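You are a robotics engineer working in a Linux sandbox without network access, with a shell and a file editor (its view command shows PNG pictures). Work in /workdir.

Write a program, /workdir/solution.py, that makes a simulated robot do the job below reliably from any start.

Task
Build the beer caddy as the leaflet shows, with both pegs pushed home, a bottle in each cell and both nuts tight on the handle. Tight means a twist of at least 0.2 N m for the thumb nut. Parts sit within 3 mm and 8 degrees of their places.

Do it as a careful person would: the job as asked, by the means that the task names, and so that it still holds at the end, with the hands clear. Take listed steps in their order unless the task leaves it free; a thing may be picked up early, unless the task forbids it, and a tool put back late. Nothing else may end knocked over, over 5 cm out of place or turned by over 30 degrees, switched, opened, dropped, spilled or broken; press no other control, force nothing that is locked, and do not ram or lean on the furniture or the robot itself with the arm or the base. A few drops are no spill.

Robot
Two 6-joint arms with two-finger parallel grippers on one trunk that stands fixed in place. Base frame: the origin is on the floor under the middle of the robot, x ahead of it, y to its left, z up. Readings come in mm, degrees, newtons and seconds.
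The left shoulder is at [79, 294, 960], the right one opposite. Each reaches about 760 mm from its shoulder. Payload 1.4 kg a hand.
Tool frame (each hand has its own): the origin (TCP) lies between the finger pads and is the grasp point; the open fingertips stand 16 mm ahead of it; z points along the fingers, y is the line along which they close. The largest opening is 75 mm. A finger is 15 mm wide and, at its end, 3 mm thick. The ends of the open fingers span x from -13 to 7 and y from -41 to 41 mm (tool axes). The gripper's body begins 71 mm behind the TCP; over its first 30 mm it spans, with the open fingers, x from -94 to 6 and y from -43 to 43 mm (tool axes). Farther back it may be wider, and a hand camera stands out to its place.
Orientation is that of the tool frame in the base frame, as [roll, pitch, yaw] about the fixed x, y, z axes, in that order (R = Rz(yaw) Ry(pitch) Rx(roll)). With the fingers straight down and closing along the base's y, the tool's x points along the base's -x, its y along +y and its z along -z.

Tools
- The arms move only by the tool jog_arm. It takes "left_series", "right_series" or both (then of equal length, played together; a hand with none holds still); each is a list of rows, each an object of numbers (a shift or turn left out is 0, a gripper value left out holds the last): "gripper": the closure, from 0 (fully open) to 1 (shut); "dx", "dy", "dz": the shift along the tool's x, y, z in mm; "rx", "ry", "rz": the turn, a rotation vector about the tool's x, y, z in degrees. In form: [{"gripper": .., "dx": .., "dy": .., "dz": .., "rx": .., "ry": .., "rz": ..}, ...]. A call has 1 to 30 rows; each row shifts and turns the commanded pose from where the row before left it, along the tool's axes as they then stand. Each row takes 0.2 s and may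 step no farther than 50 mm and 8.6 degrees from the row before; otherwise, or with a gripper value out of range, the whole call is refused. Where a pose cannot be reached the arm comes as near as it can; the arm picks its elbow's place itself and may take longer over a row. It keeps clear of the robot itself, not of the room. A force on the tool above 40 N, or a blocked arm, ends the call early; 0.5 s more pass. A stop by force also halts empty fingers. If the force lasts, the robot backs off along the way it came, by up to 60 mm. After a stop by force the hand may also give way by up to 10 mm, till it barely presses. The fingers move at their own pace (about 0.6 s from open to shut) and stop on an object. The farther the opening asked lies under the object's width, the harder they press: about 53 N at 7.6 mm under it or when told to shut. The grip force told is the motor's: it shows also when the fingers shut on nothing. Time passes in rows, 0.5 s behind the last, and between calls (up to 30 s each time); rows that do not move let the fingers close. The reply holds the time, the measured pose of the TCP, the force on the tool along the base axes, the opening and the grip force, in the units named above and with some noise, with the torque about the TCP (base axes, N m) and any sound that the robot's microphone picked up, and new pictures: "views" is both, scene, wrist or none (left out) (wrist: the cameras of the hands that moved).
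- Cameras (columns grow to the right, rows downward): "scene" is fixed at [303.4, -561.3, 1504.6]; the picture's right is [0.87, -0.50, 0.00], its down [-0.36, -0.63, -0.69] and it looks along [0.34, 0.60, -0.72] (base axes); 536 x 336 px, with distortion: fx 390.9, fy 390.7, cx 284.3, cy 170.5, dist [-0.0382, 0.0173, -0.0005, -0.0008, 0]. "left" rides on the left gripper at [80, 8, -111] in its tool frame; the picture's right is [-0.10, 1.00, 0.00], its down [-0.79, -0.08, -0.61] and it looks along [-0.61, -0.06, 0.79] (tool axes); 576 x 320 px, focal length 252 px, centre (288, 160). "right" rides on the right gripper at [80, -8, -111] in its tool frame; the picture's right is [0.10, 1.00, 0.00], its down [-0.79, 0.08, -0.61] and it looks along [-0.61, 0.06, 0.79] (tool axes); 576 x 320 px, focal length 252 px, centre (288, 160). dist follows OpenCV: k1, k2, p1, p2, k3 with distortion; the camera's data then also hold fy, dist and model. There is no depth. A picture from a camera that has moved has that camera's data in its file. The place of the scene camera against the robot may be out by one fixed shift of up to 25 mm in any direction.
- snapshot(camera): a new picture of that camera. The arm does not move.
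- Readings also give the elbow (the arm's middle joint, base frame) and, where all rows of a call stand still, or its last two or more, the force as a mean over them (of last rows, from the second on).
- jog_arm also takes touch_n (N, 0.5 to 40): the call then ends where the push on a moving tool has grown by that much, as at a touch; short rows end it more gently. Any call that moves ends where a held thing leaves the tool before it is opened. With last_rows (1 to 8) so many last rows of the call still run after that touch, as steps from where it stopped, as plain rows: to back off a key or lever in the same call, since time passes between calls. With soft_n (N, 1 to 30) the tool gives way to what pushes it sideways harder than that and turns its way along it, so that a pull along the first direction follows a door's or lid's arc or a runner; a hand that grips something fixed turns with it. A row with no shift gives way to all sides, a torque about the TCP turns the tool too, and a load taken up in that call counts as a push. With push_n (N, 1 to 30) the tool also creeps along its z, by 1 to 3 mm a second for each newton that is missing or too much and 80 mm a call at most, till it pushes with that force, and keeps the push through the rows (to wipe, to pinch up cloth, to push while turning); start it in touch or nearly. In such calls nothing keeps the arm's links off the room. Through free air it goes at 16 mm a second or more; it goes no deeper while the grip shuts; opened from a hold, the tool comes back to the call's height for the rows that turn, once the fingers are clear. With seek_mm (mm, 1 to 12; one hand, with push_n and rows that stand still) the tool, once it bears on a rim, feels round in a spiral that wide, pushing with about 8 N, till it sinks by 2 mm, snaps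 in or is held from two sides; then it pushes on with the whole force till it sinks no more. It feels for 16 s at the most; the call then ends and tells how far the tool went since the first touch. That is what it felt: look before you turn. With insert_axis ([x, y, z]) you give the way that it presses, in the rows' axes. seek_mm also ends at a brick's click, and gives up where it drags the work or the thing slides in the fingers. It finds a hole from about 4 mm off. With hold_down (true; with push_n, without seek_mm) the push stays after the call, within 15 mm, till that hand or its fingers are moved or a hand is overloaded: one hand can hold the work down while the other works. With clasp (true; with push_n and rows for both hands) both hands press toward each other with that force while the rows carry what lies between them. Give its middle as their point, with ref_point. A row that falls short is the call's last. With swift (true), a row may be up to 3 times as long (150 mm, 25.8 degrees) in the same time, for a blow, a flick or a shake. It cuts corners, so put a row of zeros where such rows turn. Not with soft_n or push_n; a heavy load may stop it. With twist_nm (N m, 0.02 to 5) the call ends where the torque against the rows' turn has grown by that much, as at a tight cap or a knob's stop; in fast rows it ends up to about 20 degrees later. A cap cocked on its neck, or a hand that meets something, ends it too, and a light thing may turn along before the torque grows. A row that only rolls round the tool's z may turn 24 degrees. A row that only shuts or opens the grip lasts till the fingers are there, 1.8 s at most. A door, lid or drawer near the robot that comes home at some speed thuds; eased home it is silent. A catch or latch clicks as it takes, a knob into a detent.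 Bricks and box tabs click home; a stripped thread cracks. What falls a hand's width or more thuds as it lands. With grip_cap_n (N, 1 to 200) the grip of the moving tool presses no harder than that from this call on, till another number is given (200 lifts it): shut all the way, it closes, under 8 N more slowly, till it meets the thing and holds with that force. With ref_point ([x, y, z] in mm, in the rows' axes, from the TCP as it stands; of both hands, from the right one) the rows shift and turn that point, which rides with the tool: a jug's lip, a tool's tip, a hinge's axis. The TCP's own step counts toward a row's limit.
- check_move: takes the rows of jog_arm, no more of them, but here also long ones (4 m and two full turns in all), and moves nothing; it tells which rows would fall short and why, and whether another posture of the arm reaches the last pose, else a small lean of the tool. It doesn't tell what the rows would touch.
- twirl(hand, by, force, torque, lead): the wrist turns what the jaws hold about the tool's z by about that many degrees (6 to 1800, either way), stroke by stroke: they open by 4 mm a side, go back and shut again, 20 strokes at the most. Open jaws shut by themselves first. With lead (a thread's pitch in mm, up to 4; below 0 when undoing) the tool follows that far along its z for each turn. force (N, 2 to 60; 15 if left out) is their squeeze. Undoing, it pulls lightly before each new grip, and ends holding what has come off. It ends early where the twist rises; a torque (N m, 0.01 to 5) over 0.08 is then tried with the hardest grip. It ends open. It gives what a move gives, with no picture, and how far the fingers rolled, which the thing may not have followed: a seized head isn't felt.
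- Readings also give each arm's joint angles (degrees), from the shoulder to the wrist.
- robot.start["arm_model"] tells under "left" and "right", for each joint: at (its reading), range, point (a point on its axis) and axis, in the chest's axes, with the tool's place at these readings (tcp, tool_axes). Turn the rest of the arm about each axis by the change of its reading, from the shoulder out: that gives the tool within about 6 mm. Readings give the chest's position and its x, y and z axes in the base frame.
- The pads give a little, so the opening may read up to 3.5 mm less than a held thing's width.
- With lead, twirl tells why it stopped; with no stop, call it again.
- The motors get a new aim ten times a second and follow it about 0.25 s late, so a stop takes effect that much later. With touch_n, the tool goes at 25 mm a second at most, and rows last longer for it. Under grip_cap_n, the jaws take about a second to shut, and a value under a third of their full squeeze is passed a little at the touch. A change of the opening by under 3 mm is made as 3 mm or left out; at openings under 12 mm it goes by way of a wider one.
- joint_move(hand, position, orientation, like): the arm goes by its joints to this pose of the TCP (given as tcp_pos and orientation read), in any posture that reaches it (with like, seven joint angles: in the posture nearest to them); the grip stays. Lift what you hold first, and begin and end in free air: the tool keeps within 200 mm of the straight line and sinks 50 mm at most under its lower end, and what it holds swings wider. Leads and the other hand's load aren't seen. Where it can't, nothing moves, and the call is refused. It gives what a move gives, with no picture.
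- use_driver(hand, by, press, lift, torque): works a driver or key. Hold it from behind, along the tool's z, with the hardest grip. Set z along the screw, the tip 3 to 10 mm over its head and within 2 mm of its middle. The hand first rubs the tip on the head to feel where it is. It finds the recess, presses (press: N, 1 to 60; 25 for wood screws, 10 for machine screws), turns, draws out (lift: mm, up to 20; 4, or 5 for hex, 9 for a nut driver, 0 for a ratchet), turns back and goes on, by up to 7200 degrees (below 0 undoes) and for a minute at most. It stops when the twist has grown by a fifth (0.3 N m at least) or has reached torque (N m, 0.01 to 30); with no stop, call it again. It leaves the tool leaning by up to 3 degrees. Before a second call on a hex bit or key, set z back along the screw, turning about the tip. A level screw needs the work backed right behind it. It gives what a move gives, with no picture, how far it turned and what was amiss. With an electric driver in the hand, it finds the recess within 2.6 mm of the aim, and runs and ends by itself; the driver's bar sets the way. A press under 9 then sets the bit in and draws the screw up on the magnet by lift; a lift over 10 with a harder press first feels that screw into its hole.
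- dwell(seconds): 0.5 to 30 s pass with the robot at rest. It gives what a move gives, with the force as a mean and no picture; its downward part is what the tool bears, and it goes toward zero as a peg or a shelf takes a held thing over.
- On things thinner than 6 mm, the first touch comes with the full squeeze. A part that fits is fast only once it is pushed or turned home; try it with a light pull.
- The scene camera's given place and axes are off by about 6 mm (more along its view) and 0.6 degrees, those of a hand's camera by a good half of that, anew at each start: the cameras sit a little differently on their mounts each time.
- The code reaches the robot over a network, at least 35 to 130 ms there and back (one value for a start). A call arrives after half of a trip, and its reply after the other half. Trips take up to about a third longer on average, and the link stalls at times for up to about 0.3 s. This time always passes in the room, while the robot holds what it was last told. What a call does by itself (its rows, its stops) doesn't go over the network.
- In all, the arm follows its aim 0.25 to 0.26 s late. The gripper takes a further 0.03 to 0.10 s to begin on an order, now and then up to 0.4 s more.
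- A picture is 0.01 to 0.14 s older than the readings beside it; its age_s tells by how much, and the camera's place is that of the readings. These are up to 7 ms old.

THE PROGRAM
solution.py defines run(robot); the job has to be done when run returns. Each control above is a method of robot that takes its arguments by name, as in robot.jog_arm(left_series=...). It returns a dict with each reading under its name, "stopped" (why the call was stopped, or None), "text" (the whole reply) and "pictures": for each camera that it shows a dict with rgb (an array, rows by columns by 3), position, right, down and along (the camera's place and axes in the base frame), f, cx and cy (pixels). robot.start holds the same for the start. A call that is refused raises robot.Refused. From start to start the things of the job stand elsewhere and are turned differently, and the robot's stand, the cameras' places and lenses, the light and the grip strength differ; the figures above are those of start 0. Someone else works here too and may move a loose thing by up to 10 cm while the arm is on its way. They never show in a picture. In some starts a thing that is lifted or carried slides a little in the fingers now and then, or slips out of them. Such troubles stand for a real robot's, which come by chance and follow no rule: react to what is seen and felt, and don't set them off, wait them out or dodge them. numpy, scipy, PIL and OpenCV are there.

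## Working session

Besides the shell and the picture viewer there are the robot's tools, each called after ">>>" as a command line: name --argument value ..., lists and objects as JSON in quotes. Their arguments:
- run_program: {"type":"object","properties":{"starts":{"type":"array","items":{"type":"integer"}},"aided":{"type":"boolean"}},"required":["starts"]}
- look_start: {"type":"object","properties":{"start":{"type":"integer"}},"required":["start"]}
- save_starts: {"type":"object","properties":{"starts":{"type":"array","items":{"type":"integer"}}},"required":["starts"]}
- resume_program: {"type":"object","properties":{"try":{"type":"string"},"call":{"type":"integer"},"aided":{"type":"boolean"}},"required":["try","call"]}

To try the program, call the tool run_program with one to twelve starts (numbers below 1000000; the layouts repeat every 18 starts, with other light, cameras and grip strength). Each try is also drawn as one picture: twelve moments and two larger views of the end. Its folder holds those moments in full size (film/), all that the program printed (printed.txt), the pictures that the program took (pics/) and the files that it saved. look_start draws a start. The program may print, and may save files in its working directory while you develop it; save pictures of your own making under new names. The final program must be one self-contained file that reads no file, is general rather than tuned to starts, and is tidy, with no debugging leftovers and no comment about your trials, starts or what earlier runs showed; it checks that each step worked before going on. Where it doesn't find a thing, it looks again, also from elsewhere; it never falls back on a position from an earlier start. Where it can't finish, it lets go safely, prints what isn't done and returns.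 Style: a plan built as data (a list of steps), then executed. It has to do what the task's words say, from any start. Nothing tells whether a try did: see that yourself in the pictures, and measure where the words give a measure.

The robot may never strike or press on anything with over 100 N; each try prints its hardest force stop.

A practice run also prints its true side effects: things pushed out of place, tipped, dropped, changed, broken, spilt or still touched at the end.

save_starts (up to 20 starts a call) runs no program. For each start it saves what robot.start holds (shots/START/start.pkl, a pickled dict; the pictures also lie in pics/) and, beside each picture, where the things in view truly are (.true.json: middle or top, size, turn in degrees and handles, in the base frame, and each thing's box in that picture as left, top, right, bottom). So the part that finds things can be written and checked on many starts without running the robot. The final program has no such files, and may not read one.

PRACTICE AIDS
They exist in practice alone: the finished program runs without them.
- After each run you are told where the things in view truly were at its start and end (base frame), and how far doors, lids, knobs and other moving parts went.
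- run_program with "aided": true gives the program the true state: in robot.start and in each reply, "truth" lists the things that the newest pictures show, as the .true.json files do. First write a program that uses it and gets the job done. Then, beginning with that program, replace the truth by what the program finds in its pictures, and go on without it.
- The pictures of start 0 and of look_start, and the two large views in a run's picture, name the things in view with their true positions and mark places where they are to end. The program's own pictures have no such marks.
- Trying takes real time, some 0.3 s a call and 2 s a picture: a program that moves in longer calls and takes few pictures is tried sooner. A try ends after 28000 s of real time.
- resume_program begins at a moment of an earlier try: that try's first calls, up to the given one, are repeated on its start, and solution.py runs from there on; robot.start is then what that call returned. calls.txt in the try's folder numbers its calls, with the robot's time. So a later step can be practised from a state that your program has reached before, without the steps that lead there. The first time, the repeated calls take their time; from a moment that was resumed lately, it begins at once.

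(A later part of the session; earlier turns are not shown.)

```bash
cd /workdir && cat src/p7_motion.py src/p8_handling.py
```

```text
# ---------------------------------------------------------------- moving the arms

STIFFNESS = np.array([1.4, 1.4, 1.4, 0.175, 0.175, 0.175])  # N m for each degree that a joint trails its aim
FRICTION = np.array([0.27, 0.15, 0.1, 0.52, 0.44, 0.41])  # degrees by which it trails when it bears nothing
BEARING = np.array([0.0, 0.077, 0.06, 0.2, 0.05, 0.02])  # further degrees for each N m that it bears
WEIGHTS = {"bottle": 3.5, "end board": 1.4, "nut": 0.5, "slat": 0.4, "handle": 0.4,
           "notched divider": 0.3, "forked divider": 0.3, "peg": 0.05}  # N


def torques(places, axes, point, force):
    return np.cross(axes, point - places) @ force / 1000


def own_weight(tool, places, axes):
    """The torques with which the joints hold up the arm itself."""
    links = [((places[1] + places[2]) / 2, 12.8, 2), ((places[2] + places[3]) / 2, 9.8, 3),
             (places[4], 5.9, 4), (apply(tool, [-30, 0, -110]), 8.8, 6)]
    return sum(torques(places, axes, point, weight * UP) * (np.arange(6) < joints) for point, weight, joints in links)


def eased(count):
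    shares = np.arange(1, count + 1) / count
    return shares ** 2 * (3 - 2 * shares)


def stretch(start, end, mm, degrees=3.0):
    """Poses from one to another, no farther apart than so many mm and degrees."""
    shift, turn = difference(start, end)
    count = int(max(norm(shift) / mm, norm(turn) / degrees)) + 1
    return [between(start, end, share) for share in np.arange(1, count + 1) / count]


class Arms:
    """Turns wanted poses into rows for the robot, and keeps the world up with the readings."""

    def __init__(self, robot):
        self.robot, self.world, self.reply = robot, World(), robot.start
        self.world.read(robot.start)
        self.aim = dict(self.world.joints)
        self.sag = {hand: np.array([0, -0.2, 0, 0, 0, 0]) for hand in HANDS}

    def tool(self, hand):
        return self.world.pose(self.world.tool[hand])

    def force(self, hand):
        return np.array(self.reply[hand + "_ft_force"])

    def rows(self, hand, aims):
        """Rows that lead through these aims; a step that is too long for one row is split."""
        rows, pose = [], tool_at(hand, self.aim[hand])
        for joints in aims:
            for after in stretch(pose, tool_at(hand, joints), 49.5, 8.5):
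                step, pose = inv(pose) @ after, after
                values = map(float, (*step[:3, 3], *to_rotvec(step[:3, :3])))
                rows.append(dict(zip(("dx", "dy", "dz", "rx", "ry", "rz"), values)))
        self.aim[hand] = aims[-1]
        return rows

    def send(self, aims, opening=None, **options):
        """Plays each hand's list of aims; gives the reason if the robot stopped early."""
        series = {hand: self.rows(hand, joints) for hand, joints in aims.items()}
        count = max(map(len, series.values()))
        for rows in series.values():
            rows += [{"dx": 0.0} for _ in range(count - len(rows))]
            if opening is not None:
                rows[0]["gripper"] = float(np.clip(1 - opening / 75, 0, 1))
        for first in range(0, count, 30):
            self.reply = self.robot.jog_arm(
                **{hand + "_series": rows[first:first + 30] for hand, rows in series.items()}, **options)
            self.world.read(self.reply)
            if self.reply["stopped"]:
                self.aim.update({hand: self.world.joints[hand] for hand in aims})
                return self.reply["stopped"]
        return None

    def steer(self, hand, way, pushes=None):
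        """Aims that make the joints pass through the angles of a way in spite of load and friction.

        pushes: for each of them, a point in the tool's frame and the force (N) to be exerted there.
        Also gives the way in which each joint went last."""
        aims, now, ways, held = [], self.world.joints[hand], np.zeros(6), self.world.held(hand)
        for number, joints in enumerate(way):
            moving = np.abs(joints - now) > 0.05
            ways, now = np.where(moving, np.sign(joints - now), ways), np.where(moving, joints, now)
            tool, places, axes = chain(hand, joints)
            loads = [] if pushes is None else [pushes[number]]
            if held:
                loads.append((apply(held.pose, held.shape.corners.mean(0) * [1, 1, 0.8]), WEIGHTS[held.kind] * UP))
            load = sum(torques(places, axes, apply(tool, point), force) for point, force in loads)
            friction = FRICTION + BEARING * np.abs(own_weight(tool, places, axes) + load)
            aims.append(joints + self.sag[hand] + load / STIFFNESS + ways * friction)
        return aims, ways

    def follow(self, hand, way, opening=None, free=True):
        """Leads the joints along a way; in free air, this also tells how they sag."""
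        aims, ways = self.steer(hand, list(way) + [way[-1]])
        stop = self.send({hand: aims}, opening)
        if stop:
            raise Trouble(f"the {hand} arm was stopped: {stop}")
        if free:
            self.sag[hand] = self.sag[hand] + 0.3 * np.abs(ways) * np.clip(way[-1] - self.world.joints[hand], -1, 1)

    def line(self, hand, *tools, mm=10.0, opening=None, free=True):
        """Moves the tool in straight lines through these poses, by so many mm a row."""
        corners = (self.tool(hand),) + tools
        poses = [pose for start, end in zip(corners, tools) for pose in stretch(start, end, mm, 0.3 * mm)]
        self.follow(hand, [self.world.joints_to(hand, pose) for pose in poses], opening, free)

    def settle(self, hand, tool, within=1.2, tries=3):
        """Nudges the tool until it is so near to a pose."""
        for _ in range(tries):
            shift, turn = difference(self.tool(hand), tool)
            if norm(shift) < within and norm(turn) < 0.6 * within:
                return
            self.line(hand, tool, mm=3)

    def travel(self, hand, joints, opening=None, **room):
        """Goes to these joint angles by a free way."""
        widest = max(self.world.opening[hand], opening or 0)
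        corners = Room(self.world, hand, widest, **room).way(self.world.joints[hand], joints)
        speed, way = 0.6 if self.world.held(hand) else 0.9, []
        for start, end in zip(corners, corners[1:]):
            poses = [tool_at(hand, angles) for angles in np.linspace(start, end, 9)]
            steps = [difference(a, b) for a, b in zip(poses, poses[1:])]
            rows = 8 * max(max(norm(shift) / 49, norm(turn) / 8.4) for shift, turn in steps) / speed
            way += list(start + np.outer(eased(int(1.4 * rows) + 2), end - start))
        self.follow(hand, way, opening)

    def grip(self, hand, opening, **options):
        """Opens or shuts the fingers where the hand stands; gives the opening that they have reached."""
        self.send({hand: [self.aim[hand]] * 2}, opening, **options)
        return self.world.opening[hand]

    def picture(self, hand):
        return View(self.robot.snapshot(camera=hand)["pictures"][hand])


# ---------------------------------------------------------------- how each part is held and where it goes

def pinch(x, y, tip_z, yaw, pitch):
    """The tool's pose that has the pads' ends at (x, y) and the lowest fingertip at tip_z."""
    turn = pointing(yaw, pitch)
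    place = np.array([x, y, 0.0]) - 9 * turn[:, 2]
    place[2] = tip_z - (FINGER_TIP @ turn.T)[:, 2].min()
    return frame(place, turn)


def peg_pinch(yaw, pitch):
    """One finger on the end of the peg's head, the other on its shoulder, just over the shaft."""
    return backed(frame((-19.25, 0, 0), pointing(yaw, pitch)), 20.5)


# width: between the fingers; play: how much wider they open; rise: the lift that frees the part;
# turns: the turns about z that leave it the same; grips: (cost, the tool's pose in the part's frame).
Handling = namedtuple("Handling", "width play rise turns grips")
ROUND = tuple(range(0, 360, 15))
HANDLING = {
    "floor": Handling(19.6, 8, 0, (0, 180), [
        (pitch / 100, pinch(82.2, 0, 10, yaw, pitch)) for yaw in (90, 270) for pitch in (10, 25, 38, 48)]),
    "end board": Handling(12, 18, 45, (0,), [
        (pitch / 100, pinch(0, 0, 172, yaw, pitch)) for yaw in (90, 270) for pitch in (25, 35, 45, 55, 70, 85)]),
    "peg": Handling(21.5, 14, 35, (0,), [
        (abs(pitch - 32) / 60, peg_pinch(yaw, pitch)) for yaw in (90, 270) for pitch in (10, 20, 30, 40)]),
    "slat": Handling(8, 16, 40, (0, 180), [
        (abs(pitch - 15) / 60, pinch(-x, 0, 57, 0, pitch)) for pitch, x in ((0, 44), (10, 28), (20, 12), (27, 0))]),
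    "notched divider": Handling(6, 16, 40, (0, 180), [
        (pitch / 60, pinch(x, 0, 57, 0, pitch)) for pitch in (0, 10, 20, 30) for x in (-20, 20)]),
    "forked divider": Handling(6, 16, 40, (0, 180), [
        (pitch / 60, pinch(-x, 0, 51, 0, pitch)) for pitch, x in ((0, 44), (10, 28), (20, 12))]),
    "bottle": Handling(30, 20, 35, ROUND, [
        (abs(pitch - 45) / 100, pinch(0, 0, 150, 0, pitch)) for pitch in (30, 45, 60, 72)]),
    "handle": Handling(26, 18, 35, (0, 180), [
        (pitch / 100, pinch(0, 0, 3, 0, pitch)) for pitch in (5, 15, 25, 35, 43)]),
    "nut": Handling(25, 18, 35, ROUND, [
        (pitch / 60, pinch(0, 0, 3, 0, pitch)) for pitch in (5, 15, 25, 35, 43)]),
}

# A place on the caddy: the part's pose in the floor's frame, the way in which it goes in, how far
# from its place it first meets the caddy, and how far from its place it is let go.
Seat = namedtuple("Seat", "kind pose way entry release")
BOARD_SEATS = [Seat("end board", flat(66 * end, 0, 4, 90 + 90 * end), -UP, 20, 0) for end in (-1, 1)]
PEG_SEATS = [Seat("peg", flat(83.5 * end, 0, 14, 90 + 90 * end), np.array([-end, 0, 0]), 38.5, 22) for end in (-1, 1)]
SLAT_SEATS = [Seat("slat", flat(0, 64.6 * side, 24), -UP, 84, 0) for side in (-1, 1)]
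NOTCHED_SEAT = Seat("notched divider", flat(0, 0, 16, 90), -UP, 80, 0)
FORKED_SEAT = Seat("forked divider", flat(0, 0, 24), -UP, 64, 48)
BOTTLE_SEATS = [Seat("bottle", flat(31.5 * end, 31.8 * side, 24), -UP, 72, 0) for side in (-1, 1) for end in (-1, 1)]
HANDLE_SEAT = Seat("handle", flat(0, 0, 209), -UP, 32, 0)
NUT_SEATS = [Seat("nut", flat(66 * end, 0, 225), -UP, 16, 0) for end in (-1, 1)]

# One way to do half of a move: the tool's poses, and the part's pose with the turn that was chosen.
Half = namedtuple("Half", "cost blockers pose tools")
Move = namedtuple("Move", "cost hand thing grip take give")


def short_of(seat, mm):
    """The part's pose, in the floor's frame, while it has still so far to go."""
    return shifted(seat.pose, -mm * seat.way)


def best_half(room, poses, tools_for):
    """The cheapest of some like poses of a part; tools_for gives the tool's poses for one of them."""
    def spare(pose):
        return min(joint_room(room.world.joints_to(room.hand, tool)) for tool in tools_for(pose))

    def twist(pose):
        joints = room.world.joints_to(room.hand, tools_for(pose)[0])
        return (abs(joints[5]) + abs(joints[4] - 90)) / 300

    best = Half(np.inf, [], None, None)
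    for pose in sorted((pose for pose in poses if spare(pose) >= 2.5), key=twist):
        if twist(pose) + 0.45 < best.cost:
            cost, blockers = room.judge(tools_for(pose))
            best = min(best, Half(cost + twist(pose), blockers, pose, tools_for(pose)), key=lambda half: half.cost)
    return best


def alike(kind, pose):
    return [pose @ flat(0, 0, 0, turn) for turn in HANDLING[kind].turns]


def on_bench(room, kind, pose, grip):
    """The best way to take a part from this pose with this grip, or to set it down there."""
    rise = HANDLING[kind].rise
    return best_half(room, alike(kind, pose), lambda at: [backed(at @ grip), at @ grip, raised(at @ grip, rise)])


def on_caddy(room, floor, seat, grip):
    """The best way to lead a part to its seat with this grip."""
    def tools_for(pose):
        tools = [floor @ shifted(pose, -mm * seat.way) @ grip
                 for mm in (seat.entry + 20, (seat.entry + seat.release) / 2, seat.release)]
        return tools + [backed(tools[-1], 25)]

    return best_half(room, alike(seat.kind, seat.pose), tools_for)


def gripper_room(world, hand, kind, **room):
    handling = HANDLING[kind]
    return Room(world, hand, handling.width + handling.play, loaded=False, alone=True, **room)


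def stock(world, kind):
    """The parts of a kind that are not yet on the caddy."""
    return [thing for thing in world.all(kind) if thing.seat is None]


def members(world, floor):
    return [floor] + [thing for thing in world.things if thing.parent is floor]


def moves_to(world, seat, floor_pose, things, **room):
    """The ways to take one of these things to a seat, cheapest first; for None, only the way in counts."""
    moves = []
    for hand in HANDS:
        space = gripper_room(world, hand, seat.kind, **room)
        for cost, grip in HANDLING[seat.kind].grips:
            give = on_caddy(space, floor_pose, seat, grip)
            for thing in things if give.cost < np.inf else ():
                space.overlook(thing)
                take = Half(0, [], None, []) if thing is None else on_bench(space, seat.kind, world.pose(thing), grip)
                space.overlook(None)
                blockers = [blocker for blocker in give.blockers if blocker is not thing]
                total = cost + take.cost + give.cost - 3 * (len(give.blockers) - len(blockers))
                moves.append(Move(total, hand, thing, grip, take, give._replace(blockers=blockers)))
    return sorted((move for move in moves if move.cost < np.inf), key=lambda move: move.cost)


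def rehearse(world, floor, site, seats):
    """The best move to each of the seats if the caddy stood at a site, as far as there is one."""
    caddy = members(world, floor)
    built = [(thing.shape, site @ inv(world.pose(floor)) @ world.pose(thing)) for thing in caddy]
    gone, best = caddy + [thing for thing in world.things if is_loose(thing)], []
    for seat in seats:
        racked = [thing for thing in stock(world, seat.kind) if thing not in gone]
        moves = moves_to(world, seat, site, racked or [None], ignore=gone, extra=built)
        if not moves:
            break
        best.append(moves[0])
        gone, built = gone + [moves[0].thing], built + [(SHAPES[seat.kind], site @ seat.pose)]
    return best


def hand_bodies(hand, kind, tools):
    handling = HANDLING[kind]
    return [(shape, tool @ pose) for tool in tools
            for shape, pose in gripper_bodies(hand, handling.width + handling.play)]


def sites_for(world, floor, seats):
    """Places for the caddy, best first, from which most of the next seats can be served."""
    caddy, now, found = members(world, floor), world.pose(floor), []
    others = [thing for thing in world.things if thing not in caddy]
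    solids, loose = Solids([(thing.shape, world.pose(thing)) for thing in others]), list(map(is_loose, others))
    nearest = max(world.bench[0, 3] + WORKTOP[0, 0] + 85, 365)

    def judge(place):
        site = flat(max(place[0], nearest), place[1], BENCH_Z, place[2])
        close = solids.gaps(apply(site, skin(floor.shape, 11.0))) < 14
        if not (close & ~np.array(loose)).any():
            moves = rehearse(world, floor, site, seats)
            cost = sum(move.cost - 2.4 for move in moves) + 2.5 * (len(moves) < len(seats)) + 0.4 * close.sum()
            if moves:
                found.append((cost + norm(site[:3, 3] - now[:3, 3]) / 250, tuple(place), site))

    for _ in range(36):
        judge(world.random.uniform([nearest - 30, world.bench[1, 3] - 310, 88], [nearest + 60, world.bench[1, 3] - 170, 138]))
    for _ in range(30 * bool(found)):
        best = sorted(found, key=lambda entry: entry[0])[world.random.integers(min(2, len(found)))]
        judge(best[1] + world.random.normal(size=3) * [12, 12, 5])
    return [site for *_, site in sorted(found, key=lambda entry: entry[0])]


def slides_to(world, floor, site):
    """The ways to slide the caddy to a site, held by a board or by the wall beyond an empty mortise."""
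    caddy, now, moves = members(world, floor), world.pose(floor), []
    boards = [thing for thing in caddy if thing.kind == "end board"]
    others = [thing for thing in world.things if thing not in caddy]
    solids = Solids([(thing.shape, world.pose(thing)) for thing in others])
    points = np.vstack(skins([(thing.shape, inv(now) @ world.pose(thing)) for thing in caddy]))
    for goal, lead in itertools.product(alike("floor", site), (1.0, 2.0, 0.5)):
        shift, turn = difference(now, goal)
        path = [frame(now[:3, 3] + share * shift, from_rotvec(share ** lead * turn) @ now[:3, :3])
                for share in np.linspace(0, 1, 9)]
        gaps = np.array([solids.gaps(apply(pose, points)) for pose in path])
        swept = [thing for thing, gap in zip(others, gaps.T) if gap[1:].min() < min(12, gap[0] - 1)]
        if norm(turn) > 130 or not all(map(is_loose, swept)):
            continue
        for hand, thing in itertools.product(HANDS, boards or [floor]):
            room = gripper_room(world, hand, thing.kind, ignore=caddy)
            alone = gripper_room(world, hand, thing.kind, ignore=others + [thing])
            for (cost, grip), held in itertools.product(HANDLING[thing.kind].grips, alike(thing.kind, world.pose(thing))):
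                tools = [pose @ inv(now) @ held @ grip for pose in path]
                tools = [backed(tools[0])] + tools + [backed(tools[-1])]
                reach, blockers = room.judge(tools[:1] + tools[1::2] + tools[-1:])
                if reach < np.inf and alone.judge(tools[:2])[0] < np.inf:
                    blockers = blockers + [blocker for blocker in swept if blocker not in blockers]
                    cost += reach + 3 * len(swept) + norm(turn) / 200 + 0.1 * (lead != 1)
                    moves.append(Move(cost, hand, thing, grip, Half(0, blockers, held, tools), Half(0, [], path, tools)))
    return sorted(moves, key=lambda move: move.cost)


def parking_for(world, thing, taboo, uses, needed):
    """A move that sets a thing down clear of the taboo bodies, where one of its later moves can take it.

    uses are those moves; needed tells that the thing is moved for their sake alone."""
    kind, pose, random = thing.kind, world.pose(thing), world.random
    rooms = {hand: gripper_room(world, hand, kind, ignore=[thing]) for hand in HANDS}
    takes = [Move(cost + take.cost, hand, thing, grip, take, None) for hand in HANDS for cost, grip in HANDLING[kind].grips
             for take in [on_bench(rooms[hand], kind, pose, grip)] if take.cost < np.inf]
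    takes = sorted(takes, key=lambda move: move.cost)[:5]
    things, taboo = Solids(rooms["left"].bodies[:-1]), Solids(list(taboo) + [(TRUNK, frame())])
    points, (low, high) = skin(thing.shape, 11.0), WORKTOP + [(18, 0), (0, 0)]
    best, tried = Move(np.inf, *[None] * 5), 0
    for turn in range(3000 * bool(takes)):
        spot = world.bench @ flat(*random.uniform(low, high), 0, random.uniform(0, 360))
        spot = flat(*spot[:2, 3], pose[2, 3], yaw_of(spot))
        placed = apply(spot, points)
        if (apply(inv(world.bench), placed)[:, 0].min() < low[0] or things.gaps(placed).min() < 30 - turn / 200
                or taboo.gaps(placed).min() < 14):
            continue
        later = min([use.cost - uses[0].cost + on_bench(rooms[use.hand], kind, spot, use.grip).cost for use in uses[:6]]
                    + [np.inf if needed else 4.0])
        for move in takes:
            if move.cost + later + 0.45 < best.cost:
                give = on_bench(rooms[move.hand], kind, spot, move.grip)
                cost = move.cost + give.cost + later + norm(spot[:3, 3] - pose[:3, 3]) / 1000
                if cost < best.cost and not give.blockers:
                    best = move._replace(cost=cost, give=give)
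        tried += 1
        if tried > 60 and best.cost < np.inf or tried > 400:
            break
    if best.cost == np.inf:
        raise Trouble(f"there is no place to which the {kind} can be moved")
    return best
```

```bash
cd /workdir && cat src/p9_bench.py dev/log.py dev/e1.py tr.py mock.py k5.py
```

```text
# ---------------------------------------------------------------- work on the bench

GRIPPED = np.array([1.2, 0.25, 1.2, 0.4, 1.2, 0.4])  # doubt about a part in the fingers, along the tool's axes
SLID = np.array([1.5, 0.02, 1.5, 0.05, 2.0, 0.05])
GRID = lift(np.mgrid[WORKTOP[0, 0] + 15:WORKTOP[1, 0]:24, WORKTOP[0, 1]:WORKTOP[1, 1]:24].reshape(2, -1).T, 2, 12)


class Changed(Exception):
    """The things are not as the plan had them; it has to be made anew."""


class Bench:
    """Finds, takes, moves and sets down things."""

    def __init__(self, robot):
        self.arms = Arms(robot)
        self.world = self.arms.world
        self.unseen = np.ones(len(GRID))
        self.reserved, self.uses = [], {}
        for hand in HANDS + HANDS:
            self.look(hand, view=View(robot.start["pictures"][hand]))

    @property
    def floor(self):
        return self.world.all("floor")[0]

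    def look(self, hand, watched=(), view=None):
        world = self.world
        scores = absorb(world, hand, view or self.arms.picture(hand), watched)
        if world.bench is not None:
            camera, points = world.pose(world.camera[hand]), apply(world.bench, GRID)
            nearness = np.minimum(300 / np.linalg.norm(points - camera[:3, 3], axis=1), 1) ** 2
            self.unseen *= 1 - 0.8 * nearness * Outlook(world, hand).shown(camera, points)
        return scores

    def go(self, hand, choices, opening=None, **room):
        """Takes an arm to the first of some sets of joint angles to which there is a way."""
        for joints in choices[:3]:
            try:
                return self.arms.travel(hand, joints, opening, **room)
            except NoWay:
                continue
        raise NoWay(f"the {hand} arm has no free way")

    def rest(self, hand):
        pose = frame((265, 320 * side_of(hand), 1050), pointing(-25 * side_of(hand), 18))
        joints = self.world.joints_to(hand, pose)
        if norm(joints - self.world.joints[hand]) > 8:
            self.arms.travel(hand, joints)
            self.look(hand)

    def reach(self, hand, tools, opening=None, **room):
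        """Takes the tool to the first of some poses, with the other arm clear of them all."""
        world, idle = self.world, other(hand)
        joints = [world.joints_to(hand, tool) for tool in tools]
        space = Room(world, hand, opening, **room)
        passed = [*np.linspace(world.joints[hand], joints[0], 8), *joints]
        if min(space.gaps(angles)[space.other_arm].min() for angles in passed) < 30:
            self.rest(idle)
        try:
            self.arms.travel(hand, joints[0], opening, **room)
        except NoWay:
            self.rest(idle)
            self.arms.travel(hand, joints[0], opening, **room)

    def find_all(self):
        """Looks about, first where it has seen least, until no part is missing."""
        world = self.world
        for turn in range(16):
            if not missing(world):
                return
            points = apply(AHEAD if world.bench is None else world.bench, GRID)
            free = [hand for hand in HANDS if not world.held(hand)]
            weights = {hand: self.unseen * soft(side_of(hand) * points[:, 1] + 60, 50) for hand in free}
            hand = max(free, key=lambda hand: weights[hand].sum() * world.random.uniform(0.6, 1))
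            views = Outlook(world, hand).on_points(points, weights[hand] ** 2)
            if views:
                self.go(hand, views)
                self.look(hand)
        if missing(world):
            raise Trouble("not found: " + ", ".join(sought.members[-1][0] for sought in missing(world)))

    def lose(self, thing):
        """Gives up a thing's place; it will be looked for, first round where it was."""
        away = np.linalg.norm(apply(self.world.bench, GRID) - self.world.pose(thing)[:3, 3], axis=1)
        self.unseen = np.maximum(self.unseen, 0.15 + np.exp(-(away / 120) ** 2))
        if thing in self.world.things:
            self.world.things.remove(thing)

    def confirm(self, hand, thing):
        """Looks at a thing that is about to be taken, allowing that it may have been moved."""
        world, view = self.world, self.arms.picture(hand)
        loose = thing.parent is None
        for width in (1, 7):
            if loose:
                world.loosen(thing, ON_BENCH * [width, width, 1, 1, 1, 1.5 * width])
            agreement, outline = self.look(hand, [thing], view).get(thing, (1, 0))
            if thing in world.things and (agreement > 0.5 or outline < 5 or not loose):
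                return
            if thing not in world.things:
                break
        self.lose(thing)
        self.look(hand, view=view)
        raise Changed(f"the {thing.kind} is not where it was")

    def grasp(self, move):
        """Shuts the fingers on the thing of a move."""
        world, arms, hand, thing = self.world, self.arms, move.hand, move.thing
        handling = HANDLING[thing.kind]
        turn = inv(world.pose(thing)) @ min(alike(thing.kind, world.pose(thing)),
                                            key=lambda pose: norm(difference(pose, move.take.pose)[1]))
        self.reach(hand, move.take.tools, handling.width + handling.play)
        for mm in (20, 0):
            self.confirm(hand, thing)
            tool = world.pose(thing) @ turn @ move.grip
            shift, twist = difference(move.take.tools[1], tool)
            if norm(shift) > 9 or norm(twist) > 9:
                raise Changed(f"the {thing.kind} has been moved")
            arms.line(hand, *([backed(tool, 42)] * (mm > 0)), backed(tool, mm), mm=8 if mm else 4, free=mm > 0)
        width = arms.grip(hand, 0)
        if not handling.width - 4.5 < width < handling.width + 2:
            arms.grip(hand, handling.width + handling.play)
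            arms.line(hand, backed(arms.tool(hand), 45))
            raise Changed(f"the fingers shut to {width:.1f} mm instead of holding the {thing.kind}")
        return turn

    def take(self, move):
        """Takes a thing and lifts it free."""
        world, arms, hand, thing = self.world, self.arms, move.hand, move.thing
        turn = self.grasp(move)
        shift, twist = difference(frame(), inv(arms.tool(hand)) @ world.pose(thing) @ turn @ move.grip)
        pose = frame(shift * [1, 0, 1], from_rotvec(twist * [0, 1, 0])) @ inv(move.grip)
        world.put(thing, world.tool[hand], pose, EXACT)
        world.loosen(thing, GRIPPED, arms.tool(hand))
        arms.line(hand, raised(arms.tool(hand), HANDLING[thing.kind].rise), mm=6, free=False)
        self.look(hand)

    def let_go(self, hand, kind, mm=45):
        """Opens the fingers and draws them back as far as the arm has room."""
        world, arms, handling = self.world, self.arms, HANDLING[kind]
        arms.grip(hand, handling.width + handling.play)
        room, tool = Room(world, hand), arms.tool(hand)
        ways = [backed(tool, mm), raised(backed(tool, 0.6 * mm), 0.6 * mm), raised(tool, mm), backed(tool, 25)]
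        clear = [min(joint_room(joints) * 4, room.clearance(joints), 10)
                 for joints in (world.joints_to(hand, way) for way in ways)]
        arms.line(hand, ways[int(np.argmax(clear))], mm=8, free=False)

    def set_down(self, move):
        world, arms, hand, thing = self.world, self.arms, move.hand, move.thing
        spot = move.give.pose
        self.reach(hand, [raised(spot, HANDLING[thing.kind].rise) @ inv(thing.pose), *move.give.tools])
        world.loosen(thing, SLID, arms.tool(hand))
        self.look(hand)
        arms.line(hand, raised(spot, 8) @ inv(thing.pose), mm=8)
        arms.line(hand, raised(spot, -1.5) @ inv(thing.pose), mm=3, free=False)
        there = world.pose(thing)
        world.put(thing, None, flat(*there[:2, 3], spot[2, 3], yaw_of(there)), ON_BENCH * [3, 3, 1, 1, 1, 4])
        self.let_go(hand, thing.kind)
        self.look(hand, [thing])

    def park(self, thing, taboo=(), uses=None, depth=0):
        """Moves a thing out of the way, or to where one of the given moves can take it."""
        later = uses or self.uses.get(thing.kind, [])
        move = parking_for(self.world, thing, self.reserved + list(taboo), later, uses is not None)
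        if move.take.blockers and depth < 3:
            bodies = hand_bodies(move.hand, thing.kind, move.take.tools)
            return self.park(move.take.blockers[0], list(taboo) + bodies, depth=depth + 1)
        self.take(move)
        self.set_down(move)

    def reserve(self, site, seats):
        """Notes the space that the hands will need round the caddy, and the grips that suit its seats."""
        world, floor = self.world, self.floor
        self.reserved, self.uses = [(floor.shape, site)], {}
        built = [(thing.shape, site @ inv(world.pose(floor)) @ world.pose(thing)) for thing in members(world, floor)]
        gone = members(world, floor) + [thing for thing in world.things if is_loose(thing)]
        for seat in seats:
            moves = moves_to(world, seat, site, [None], ignore=gone + stock(world, seat.kind), extra=built)
            for move in moves[:1]:
                self.reserved += hand_bodies(move.hand, seat.kind, move.give.tools[::2])
            self.uses[seat.kind] = sorted(self.uses.get(seat.kind, []) + moves[:3], key=lambda move: move.cost)
            built = built + [(SHAPES[seat.kind], site @ seat.pose)]
        self.reserved += built

    def slide(self, move):
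        """Slides the caddy along the path of a move."""
        world, arms, hand, floor = self.world, self.arms, move.hand, self.floor
        self.grasp(move)
        in_hand, path = inv(arms.tool(hand)) @ world.pose(floor), move.give.pose
        arms.line(hand, *(pose @ inv(path[0]) @ world.pose(floor) @ inv(in_hand) for pose in path[1:]), mm=9, free=False)
        there = arms.tool(hand) @ in_hand
        flip = 180 * (len(members(world, floor)) == 1 and yaw_of(there) < 0)
        world.put(floor, None, flat(*there[:2, 3], BENCH_Z, yaw_of(there) + flip), ON_BENCH * [4, 4, 1, 1, 1, 3])
        self.let_go(hand, move.thing.kind)
        self.look(hand)

    def move_caddy(self, seats):
        """Brings the caddy to where the arms can serve the next seats, clearing its path first."""
        world = self.world
        sites = sites_for(world, self.floor, [seat for seat in seats if seat.kind != "bottle" and seat.kind != "nut"] or seats)
        site = next((site for site in sites[:12] if slides_to(world, self.floor, site)), None)
        if site is None:
            raise Trouble("there is no place for the caddy that the arms can reach")
        self.reserve(site, seats)
        for _ in range(14):
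            try:
                self.find_all()
                moves = slides_to(world, self.floor, site)
                if not moves:
                    break
                if not moves[0].take.blockers:
                    return self.slide(moves[0])
                taboo = hand_bodies(moves[0].hand, moves[0].thing.kind, moves[0].take.tools)
                self.park(moves[0].take.blockers[0], taboo + [(self.floor.shape, pose) for pose in moves[0].give.pose])
            except Changed as change:
                print("Planning anew:", change)
        raise Changed("the caddy's path is not free")
import pickle,time,sys,os,traceback
np.set_printoptions(precision=2,suppress=True,linewidth=200)
LOGF=open('log.txt','w')
def log(*a): print(*a,file=LOGF,flush=True)
class Proxy:
    def __init__(s,r,n=0): s.r=r; s.n=n; s.start=r.start; s.Refused=r.Refused; s.t=r.start.get('time',0); s.last={}
    def __getattr__(s,k):
        f=getattr(s.r,k)
        def g(**kw):
            out=f(**kw); s.n+=1; s.t=out.get('time',s.t); s.last=out
            if out.get('stopped'): log('   STOP',s.n,out['stopped'])
            for l in out['text'].split('\n'):
                if 'sound' in l.lower() or 'hear' in l.lower(): log('   SOUND',s.n,l)
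            return out
        return g
def _draw(w,hand,view,s=1.5):
    things,bodies=w.bodies(hand)
    E=Edges(view,w.pose(w.camera[hand]),bodies,list(range(len(things))))
    im=cv2.resize(view.rgb[:,:,::-1].copy(),None,fx=s,fy=s,interpolation=cv2.INTER_CUBIC)
    if len(E.pixel):
        E.measure(3); ch=np.arange(len(E.pixel)); wt=E.nearest(ch,ch*0.,0.9)[1]
        for p,x in zip(E.pixel,wt):
            cv2.circle(im,tuple(np.round(((p+0.5)*s-0.5)*8).astype(int)),7,(0,0,255) if x<0.3 else (0,255,0),-1,cv2.LINE_AA,3)
    return np.ascontiguousarray(im[::-1,::-1])
CALLS=[]
def _dump(o,f):
    import pickle
    class P(pickle.Pickler):
        def persistent_id(s,x):
            if isinstance(x,Shape): return ('S',[k for k,v in SHAPES.items() if v is x][0])
            if isinstance(x,Proxy): return ('R',)
            if isinstance(x,type) and globals().get(x.__name__) is x and x.__module__==Thing.__module__: return ('C',x.__name__)
    with open(f,'wb') as h: P(h).dump(o)
def _load(f,robot=None):
    class U(pickle.Unpickler):
        def persistent_load(s,p): return SHAPES[p[1]] if p[0]=='S' else robot if p[0]=='R' else globals()[p[1]]
    return U(open(f,'rb')).load()
def save(b,name=''):
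    r=b.arms.robot; b.arms.reply={k:v for k,v in b.arms.reply.items() if k!='pictures'}
    _dump((b,r.n),f's{r.n:04d}.pkl'); log(f'== state {r.n} t={r.t} {name}')
def _wrap(cls,name,show):
    f=getattr(cls,name)
    def g(s,*a,**k):
        r=(s.arms if hasattr(s,'arms') else s).robot; log(f'[{r.n} {r.t:.0f}s] {name}',show(*a,**k)); return f(s,*a,**k)
    setattr(cls,name,g)
_look=Bench.look
def look(s,hand,watched=(),view=None):
    view=view or s.arms.picture(hand); r=s.arms.robot; t=time.process_time()
    _dump((s.world,hand,view.rgb,view.f,list(watched)),f'w{r.n:04d}.pkl') if not os.path.exists(f'w{r.n:04d}.pkl') else 0
    sc=_look(s,hand,watched,view)
    log(f'   look {r.n} {hand} {time.process_time()-t:.1f}s',' '.join(f'{t.kind[:6]}:{a:.2f}/{o:.0f}' for t,(a,o) in sc.items() if o>4 and (a<0.6 or t in watched or t.parent in s.world.tool.values())),'| missing',*[m.members[-1][0] for m in missing(s.world)])
    cv2.imwrite(f'o{r.n:04d}.jpg',_draw(s.world,hand,view),[1,88]); return sc
Bench.look=look
_send=Arms.send
def send(s,aims,opening=None,**o):
    before=dict(s.world.joints); out=_send(s,aims,opening,**o)
    CALLS.append(dict(n=s.robot.n,aims=aims,before=before,after=dict(s.world.joints),opening=opening,held={h:getattr(s.world.held(h),'kind',None) for h in HANDS},reply={k:v for k,v in s.reply.items() if k not in('pictures','text')}))
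    return out
Arms.send=send
_follow=Arms.follow
def follow(s,hand,way,opening=None,free=True):
    _follow(s,hand,way,opening,free); CALLS[-1].update(way=list(way),free=free,hand=hand)
    d,t=difference(tool_at(hand,way[-1]),tool_at(hand,s.world.joints[hand]))
    log(f'      move {s.robot.n} {hand} rows {len(way)} err',d.round(1),t.round(1),'F',s.force(hand),'w',s.world.opening[hand])
Arms.follow=follow
_wrap(Bench,'grasp',lambda m:(m.hand,m.thing.kind,m.take.pose[:3,3].round(),round(m.cost,1)))
_wrap(Bench,'set_down',lambda m:(m.give.pose[:3,3].round(),round(yaw_of(m.give.pose))))
_wrap(Bench,'slide',lambda m:(m.give.pose[-1][:3,3].round(),round(yaw_of(m.give.pose[-1]))))
_wrap(Bench,'rest',lambda h:h)
def finish(b):
    pickle.dump(CALLS,open('calls.pkl','wb')); save(b,'end')
    for t in b.world.things:
        P=b.world.pose(t); log(t.kind,P[:3,3].round(1),round(yaw_of(P),1),round(tilt_of(P),1))
SEATS=BOARD_SEATS+PEG_SEATS+SLAT_SEATS+[NOTCHED_SEAT,FORKED_SEAT]+BOTTLE_SEATS+[HANDLE_SEAT]+NUT_SEATS
def run(robot):
    t=time.time(); b=Bench(Proxy(robot))
    try:
        b.find_all(); save(b,'found'); b.move_caddy(SEATS)
    except Exception as e: log(traceback.format_exc()); print('FAILED',e)
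    finish(b); print(time.strftime('%H:%M:%S',time.gmtime(t)),'real %.0f cpu %.0f sim %.0f'%(time.time()-t,time.process_time(),b.arms.robot.t))
from core import *
import json,glob,pickle
np.set_printoptions(precision=2,suppress=True,linewidth=200)
NAME={'caddy floor':'floor','locking peg':'peg','side slat':'slat','handle bar':'handle','stubby bottle':'bottle','thumb nut':'nut'}
def truth(s):
    out={}
    for f in glob.glob(f'/workdir/shots/{s%18}/pics/*.true.json'):
        for t in json.load(open(f))['things']: out[(t['name'],tuple(t['centre']))]=t
    res=[]
    for t in out.values():
        n=NAME.get(t['name'],t['name']); c=np.array(t['centre'],float); z=t['foot_top_z'][0]
        res.append((n,flat(c[0],c[1],z if n!='peg' else 749,t['yaw'])))
        if n=='forked divider': res+=[('slat rack',flat(c[0]-52,c[1],740)),('board rack',flat(c[0]+131,c[1]+20,740))]
        if n=='notched divider': res.append(('divider stand',flat(c[0],c[1],740)))
    return res
def draw(w,hand,view,s=1.5,only=None):
    things,bodies=w.bodies(hand)
    E=Edges(view,w.pose(w.camera[hand]),bodies,[i for i,t in enumerate(things) if only is None or t in only])
    im=cv2.resize(view.rgb[:,:,::-1].copy(),None,fx=s,fy=s,interpolation=cv2.INTER_CUBIC)
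    if len(E.pixel):
        E.measure(3); ch=np.arange(len(E.pixel)); wt=E.nearest(ch,ch*0.,0.9)[1]
        for p,x in zip(E.pixel,wt):
            cv2.circle(im,tuple(np.round(((p+0.5)*s-0.5)*8).astype(int)),7,(0,0,255) if x<0.3 else (0,255,0),-1,cv2.LINE_AA,3)
    return np.ascontiguousarray(im[::-1,::-1])
def sheet(ims,cols,out):
    ims=list(ims)
    while len(ims)%cols: ims.append(ims[0]*0)
    cv2.imwrite(out,np.vstack([np.hstack(ims[j:j+cols]) for j in range(0,len(ims),cols)]))
def align(w,tr):
    A=frame()
    for lim in(70,70,40,20,10):
        pr=[]
        for t in w.things:
            P=A@w.pose(t); c=[(norm(T[:3,3]-P[:3,3]),i) for i,(n,T) in enumerate(tr) if n==t.kind]
            if c and min(c)[0]<lim: pr.append((w.pose(t)[:2,3],tr[min(c)[1]][1][:2,3]))
        if len(pr)<2: break
        a,b=np.array(pr).transpose(1,0,2); da,db=a-a.mean(0),b-b.mean(0)
        ang=np.degrees(np.arctan2((da[:,0]*db[:,1]-da[:,1]*db[:,0]).sum(),(da*db).sum()))
        A=flat(*b.mean(0),0,ang)@flat(*-a.mean(0),0)
    return A
def compare(w,tr):
    out=[];left=list(tr); A=align(w,tr); worst=0
    for t in w.things:
        P=A@w.pose(t); c=[(norm(T[:3,3]-P[:3,3]),i) for i,(n,T) in enumerate(left) if n==t.kind]
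        if not c: out.append(f'EXTRA {t.kind} {P[:3,3].round()}'); continue
        d,i=min(c)
        if d>15: out.append(f'FALSE {t.kind} {P[:3,3].round()} d={d:.0f}')
        else: n,T=left.pop(i); worst=max(worst,d)
    return out+['worst %.1f'%worst,'MISSING '+' '.join(n for n,T in left if n not in('slat','end board','forked divider','board rack','notched divider'))]
def plot(series,title='',size=(420,300),line=False):
    """series: list of (x,y[,colour])"""
    W,H=size; im=np.full((H,W,3),255,np.uint8); xs=np.concatenate([s[0] for s in series]); ys=np.concatenate([s[1] for s in series])
    x0,x1,y0,y1=xs.min(),xs.max()+1e-9,ys.min(),ys.max()+1e-9
    P=lambda x,y:(int(40+(x-x0)/(x1-x0)*(W-50)),int(H-20-(y-y0)/(y1-y0)*(H-45)))
    if x0<0<x1: cv2.line(im,P(0,y0),P(0,y1),(200,200,200))
    if y0<0<y1: cv2.line(im,P(x0,0),P(x1,0),(200,200,200))
    for k,s in enumerate(series):
        c=[(200,0,0),(0,0,220),(0,150,0),(0,0,0),(200,0,200),(0,160,200)][k%6]; pts=[P(x,y) for x,y in zip(s[0],s[1])]
        for p in pts: cv2.circle(im,p,2,c,-1)
        if line: cv2.polylines(im,[np.array(pts)],False,c)
    for t,p in((title,(45,14)),('%.3g'%y1,(0,30)),('%.3g'%y0,(0,H-22)),('%.3g'%x0,(35,H-4)),('%.3g'%x1,(W-45,H-4))): cv2.putText(im,t,p,0,0.42,(0,0,0))
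    return im
def load(f,robot=None):
    import core
    class U(pickle.Unpickler):
        def persistent_load(s,p): return SHAPES[p[1]] if p[0]=='S' else robot if p[0]=='R' else getattr(core,p[1])
    return U(open(f,'rb')).load()
def loadview(f):
    w,hand,rgb,fl,watched=load(f); return w,hand,View(dict(rgb=rgb,f=fl,cx=288,cy=160)),watched
from tr import *
import core,sys,time
def make(s,cls=None,verbose=False):
    cls=cls or Bench
    class R: start=pickle.load(open(f'/workdir/shots/{s}/start.pkl','rb'))
    class B(cls):
        rows=0; ev=[]
        def look(self,hand,watched=(),view=None): self.rows+=2; return {}
        def confirm(self,hand,thing): pass
        def grasp(self,move):
            self.width=HANDLING[move.thing.kind].width; self.ev.append(move.hand[0]+':'+move.thing.kind.split()[0]); return super().grasp(move)
    b=B(R); w=b.world; A=b.arms; b.ev=[]; tr=truth(s)
    w.bench=[T for n,T in tr if n=='slat rack'][0]
    stand=[T for n,T in tr if n=='divider stand'][0]
    for S,P in((SOUGHT[0],w.bench),(SOUGHT[2],stand)):
        r=w.add(S.members[0][0],P,EXACT)
        for k,*p in S.members[1:]: w.add(k,flat(*p),EXACT,r)
    rnd=np.random.default_rng(s)
    for n,T in tr:
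        if n in('floor','bottle','handle','peg','nut'): w.add(n,T@flat(0,0,0,180*(n=='peg')*rnd.integers(2)),EXACT)
    while missing(w):
        k=missing(w)[0].members[0][0]; P=w.bench@flat(*rnd.uniform([-60,-580],[330,-150]),0)
        if Solids([(t.shape,w.pose(t)) for t in w.things]).gaps(apply(P,skin(SHAPES[k],11.))).min()>35: w.add(k,P,EXACT)
    def steer(hand,way,pushes=None): return list(way),np.zeros(6)
    def send(aims,opening=None,**o):
        for h,a in aims.items():
            b.rows+=len(A.rows(h,a))+3
            if min(map(joint_room,a))<-3: b.ev.append('LIMIT%.0f'%min(map(joint_room,a)))
            w.joints[h]=a[-1]
            if opening is not None:
                w.opening[h]=opening or getattr(b,'width',0)
                for f,way in zip(w.fingers[h],(1,-1)): f.pose=frame((0,way*w.opening[h]/2,0))
    A.steer=steer; A.send=send; A.picture=lambda h:None
    return b
def top(b,title=''):
    w=b.world; im=np.full((480,400,3),255,np.uint8); P=lambda p:np.c_[(p[:,0]-100)*.5,(500-p[:,1])*.5].astype(np.int32)
    for sh,T,c in [(sh,T,(225,225,255)) for sh,T in b.reserved]+[(t.shape,w.pose(t),(0,0,0)) for t in w.things]:
        cv2.polylines(im,[cv2.convexHull(P(apply(T,sh.corners)))],True,c)
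    cv2.putText(im,title,(5,20),0,0.7,(0,0,0),2); cv2.rectangle(im,(0,0),(399,479),(0,0,0),1)
    return im
SEATS=BOARD_SEATS+PEG_SEATS+SLAT_SEATS+[NOTCHED_SEAT,FORKED_SEAT]+BOTTLE_SEATS+[HANDLE_SEAT]+NUT_SEATS
if __name__=='__main__':
    ims=[]
    for s in eval(sys.argv[1]):
        b=make(s); t=time.time()
        try: b.move_caddy(SEATS)
        except (Trouble,Changed) as e: print('FAIL',e)
        F=b.world.pose(b.floor)
        print(s,'%.0fs cpu, %.0fs sim'%(time.time()-t,b.rows*.2),F[:2,3].round(),round(yaw_of(F)),len(rehearse(b.world,b.floor,F,SEATS[:8])),*b.ev,flush=True); ims.append(top(b,str(s)))
    sheet(ims,5,sys.argv[2])
from tr import *
ims=[]
for seed in range(6):
    w,h,v,_=loadview('runs/010_start0/w0002.pkl'); w.random=np.random.default_rng(seed)
    if seed==0: ims.append(draw(w,h,v,1)); print([np.sqrt(np.diag(w.doubt(t,w.camera[h],w.pose(t)[:3,3]))) for t in w.things[:1]])
    sc=absorb(w,h,v); print(' '.join(f'{t.kind[:6]}:{a:.2f}/{o:.0f}' for t,(a,o) in sc.items())); ims.append(draw(w,h,v,1))
sheet(ims[:6],3,'v/a.png')
```

View /workdir/start0/pics/000_scene.png

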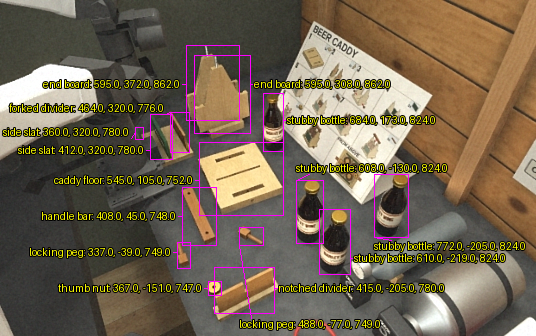

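```bash
cd /workdir && ls runs runs/010_start0 | head -100 && cat runs/010_start0/log.txt | cut -c1-230 | head -80
```

```text
runs:
002_start1
003_start3
004_start3
005_start5
006_start5
007_start5
008_start1
009_start1
010_start0
010_start2
010_start9

runs/010_start0:
calls.pkl
calls.txt
film
film.png
log.txt
o0000.jpg
o0002.jpg
o0004.jpg
o0006.jpg
o0008.jpg
o0010.jpg
o0012.jpg
o0016.jpg
o0019.jpg
o0024.jpg
o0026.jpg
o0028.jpg
o0034.jpg
pics
printed.txt
s0004.pkl
s0034.pkl
solution.py
w0000.pkl
w0002.pkl
w0004.pkl
w0006.pkl
w0008.pkl
w0010.pkl
w0012.pkl
w0016.pkl
w0019.pkl
w0024.pkl
w0026.pkl
w0028.pkl
w0034.pkl
   look 0 left 2.1s  | missing notched divider bottle nut
   look 0 right 0.5s  | missing bottle
   look 0 left 0.3s  | missing bottle
   look 0 right 0.2s  | missing bottle
      move 1 left rows 12 err [-0.5 -1.3 -0.1] [-0.1  0.1 -0.1] F [-1.4 -0.1 -0.7] w 75.0
   look 2 left 0.2s slat:0.00/33 forked:0.01/49 board :0.01/44 end bo:0.27/32 end bo:0.59/61 | missing bottle
      move 3 left rows 16 err [ 4.8  1.9 -2.1] [ 0.4 -0.8 -0.1] F [3.8 2.  0.7] w 75.0
   look 4 left 0.2s board :0.33/30 nut:0.58/13 | missing
== state 4 t=13.3 found
[4 13s] grasp ('left', 'handle', array([414.,  31., 740.]), np.float64(2.7))
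[4 13s] rest right
      move 5 right rows 12 err [0.7 0.7 1.2] [-0.2 -0.6  0.1] F [0.9 0.2 0.2] w 75.0
   look 6 right 0.1s divide:0.27/18 notche:0.48/23 bottle:0.57/16 nut:0.57/13 | missing
      move 7 left rows 22 err [-3.3  3.7 -2.7] [ 0.4  0.7 -0.1] F [-1.6  0.4  0.4] w 44.0
   look 8 left 0.1s handle:0.92/98 nut:0.11/8 | missing
[8 34s] grasp ('left', 'handle', array([422.,  38., 740.]), np.float64(2.7))
      move 9 left rows 2 err [ 3.1 -3.2  4.5] [-0.5 -0.7 -0. ] F [ 0.6 -0.1 -1.4] w 44.0
   look 10 left 0.1s floor:0.52/116 divide:0.06/5 handle:0.92/85 peg:0.54/10 nut:0.51/13 | missing
      move 11 left rows 5 err [ 1.9 -1.6  2.8] [-0.3 -0.4  0.4] F [-0.1  0.7  0.1] w 44.0
   look 12 left 0.1s handle:0.90/98 nut:0.00/6 nut:0.52/11 | missing
      move 13 left rows 6 err [-0.9  0.2 -2.4] [-0.1  0.1 -0.2] F [-0.4  0.5 -0.1] w 44.0
      move 15 left rows 6 err [-0.   1.7 -3.5] [0.2 0.3 0.2] F [ 0.5 -0.1 -0.2] w 25.3
   look 16 left 0.1s handle:0.84/80 nut:0.50/8 | missing
[16 44s] set_down (array([439., 458., 740.]), 8)
      move 18 left rows 45 err [ 4.3  2.4 11.1] [ 0.8 -1.4  0.1] F [ 1.   0.3 -0.1] w 25.3
   look 19 left 0.1s slat r:0.37/41 slat:0.53/20 board :0.52/19 handle:0.74/80 | missing
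      move 20 left rows 6 err [-4.7 -2.7 -7.2] [-0.6  0.9  0. ] F [-1.5 -0.5  1.9] w 25.3
      move 21 left rows 2 err [-2.6 -1.9  1.8] [-0.5  0.6 -0.1] F [-1.8 -0.3  4.4] w 25.3
      move 23 left rows 6 err [-4.  -1.5 -9.1] [-0.6  1.1  0.2] F [ 0.1  1.2 -0.4] w 44.3
   look 24 left 0.1s slat r:0.43/59 slat:0.44/33 forked:0.54/53 floor:0.57/37 handle:0.84/99 | missing
[24 62s] slide (array([404.,  99., 740.]), 120)
[24 62s] grasp ('left', 'floor', array([560.,  95., 740.]), np.float64(0.9))
      move 25 left rows 20 err [-2.7  0.2 -5.7] [ 0.1  0.8 -0.1] F [-2.5  0.5  0. ] w 27.3
   look 26 left 0.1s floor:0.64/252 nut:0.51/16 | missing
      move 27 left rows 5 err [ 1.3 -0.   0. ] [-0.3  0.1 -0. ] F [ 0.5 -0.1 -0.1] w 27.3
   look 28 left 0.1s floor:0.72/221 nut:0.53/15 | missing
      move 29 left rows 5 err [-0.   0.1  0.7] [ 0.2 -0.   0. ] F [-2.   1.   1.7] w 27.3
      move 31 left rows 24 err [ 8.4  1.4 -0. ] [ 1.  -1.3 -0.3] F [ 2.3  0.4 -1.2] w 19.6
      move 33 left rows 6 err [-1.   0.2 -3.5] [ 0.5  0.4 -0.1] F [0.  0.3 0. ] w 27.6
   look 34 left 0.1s slat r:0.51/55 nut:0.56/11 | missing
== state 34 t=81.5 end
slat rack [430.5 312.2 740. ] -1.1 0.0
slat [378.  312.5 744. ] -91.1 0.1
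slat [430.2 311.7 743.9] -91.1 0.1
forked divider [482.4 310.9 744. ] -91.1 0.1
board rack [614.  326.8 740. ] -1.0 0.0
end board [613.7 296.9 744.1] 89.1 0.1
end board [614.7 359.8 744.1] -91.7 0.1
floor [409.9 105.1 740. ] 120.7 0.0
bottle [ 619.9 -232.   740. ] 4.3 0.0
bottle [ 782.5 -220.9  740. ] 4.1 0.0
bottle [ 619.4 -142.2  740. ] 3.9 0.0
handle [435.7 455.4 740. ] 8.4 0.0
peg [349.1 -47.  749. ] 83.6 0.0
peg [500.4 -88.4 749. ] -65.2 0.0
nut [ 378.  -160.6  740. ] 4.2 0.0
divider stand [ 425.1 -215.6  739.9] -0.7 0.0
notched divider [ 426.1 -216.6  743.7] -1.3 0.1
nut [662.6 -72.3 740. ] 1.3 0.0
bottle [700.6 160.2 740. ] 1.5 0.0
```

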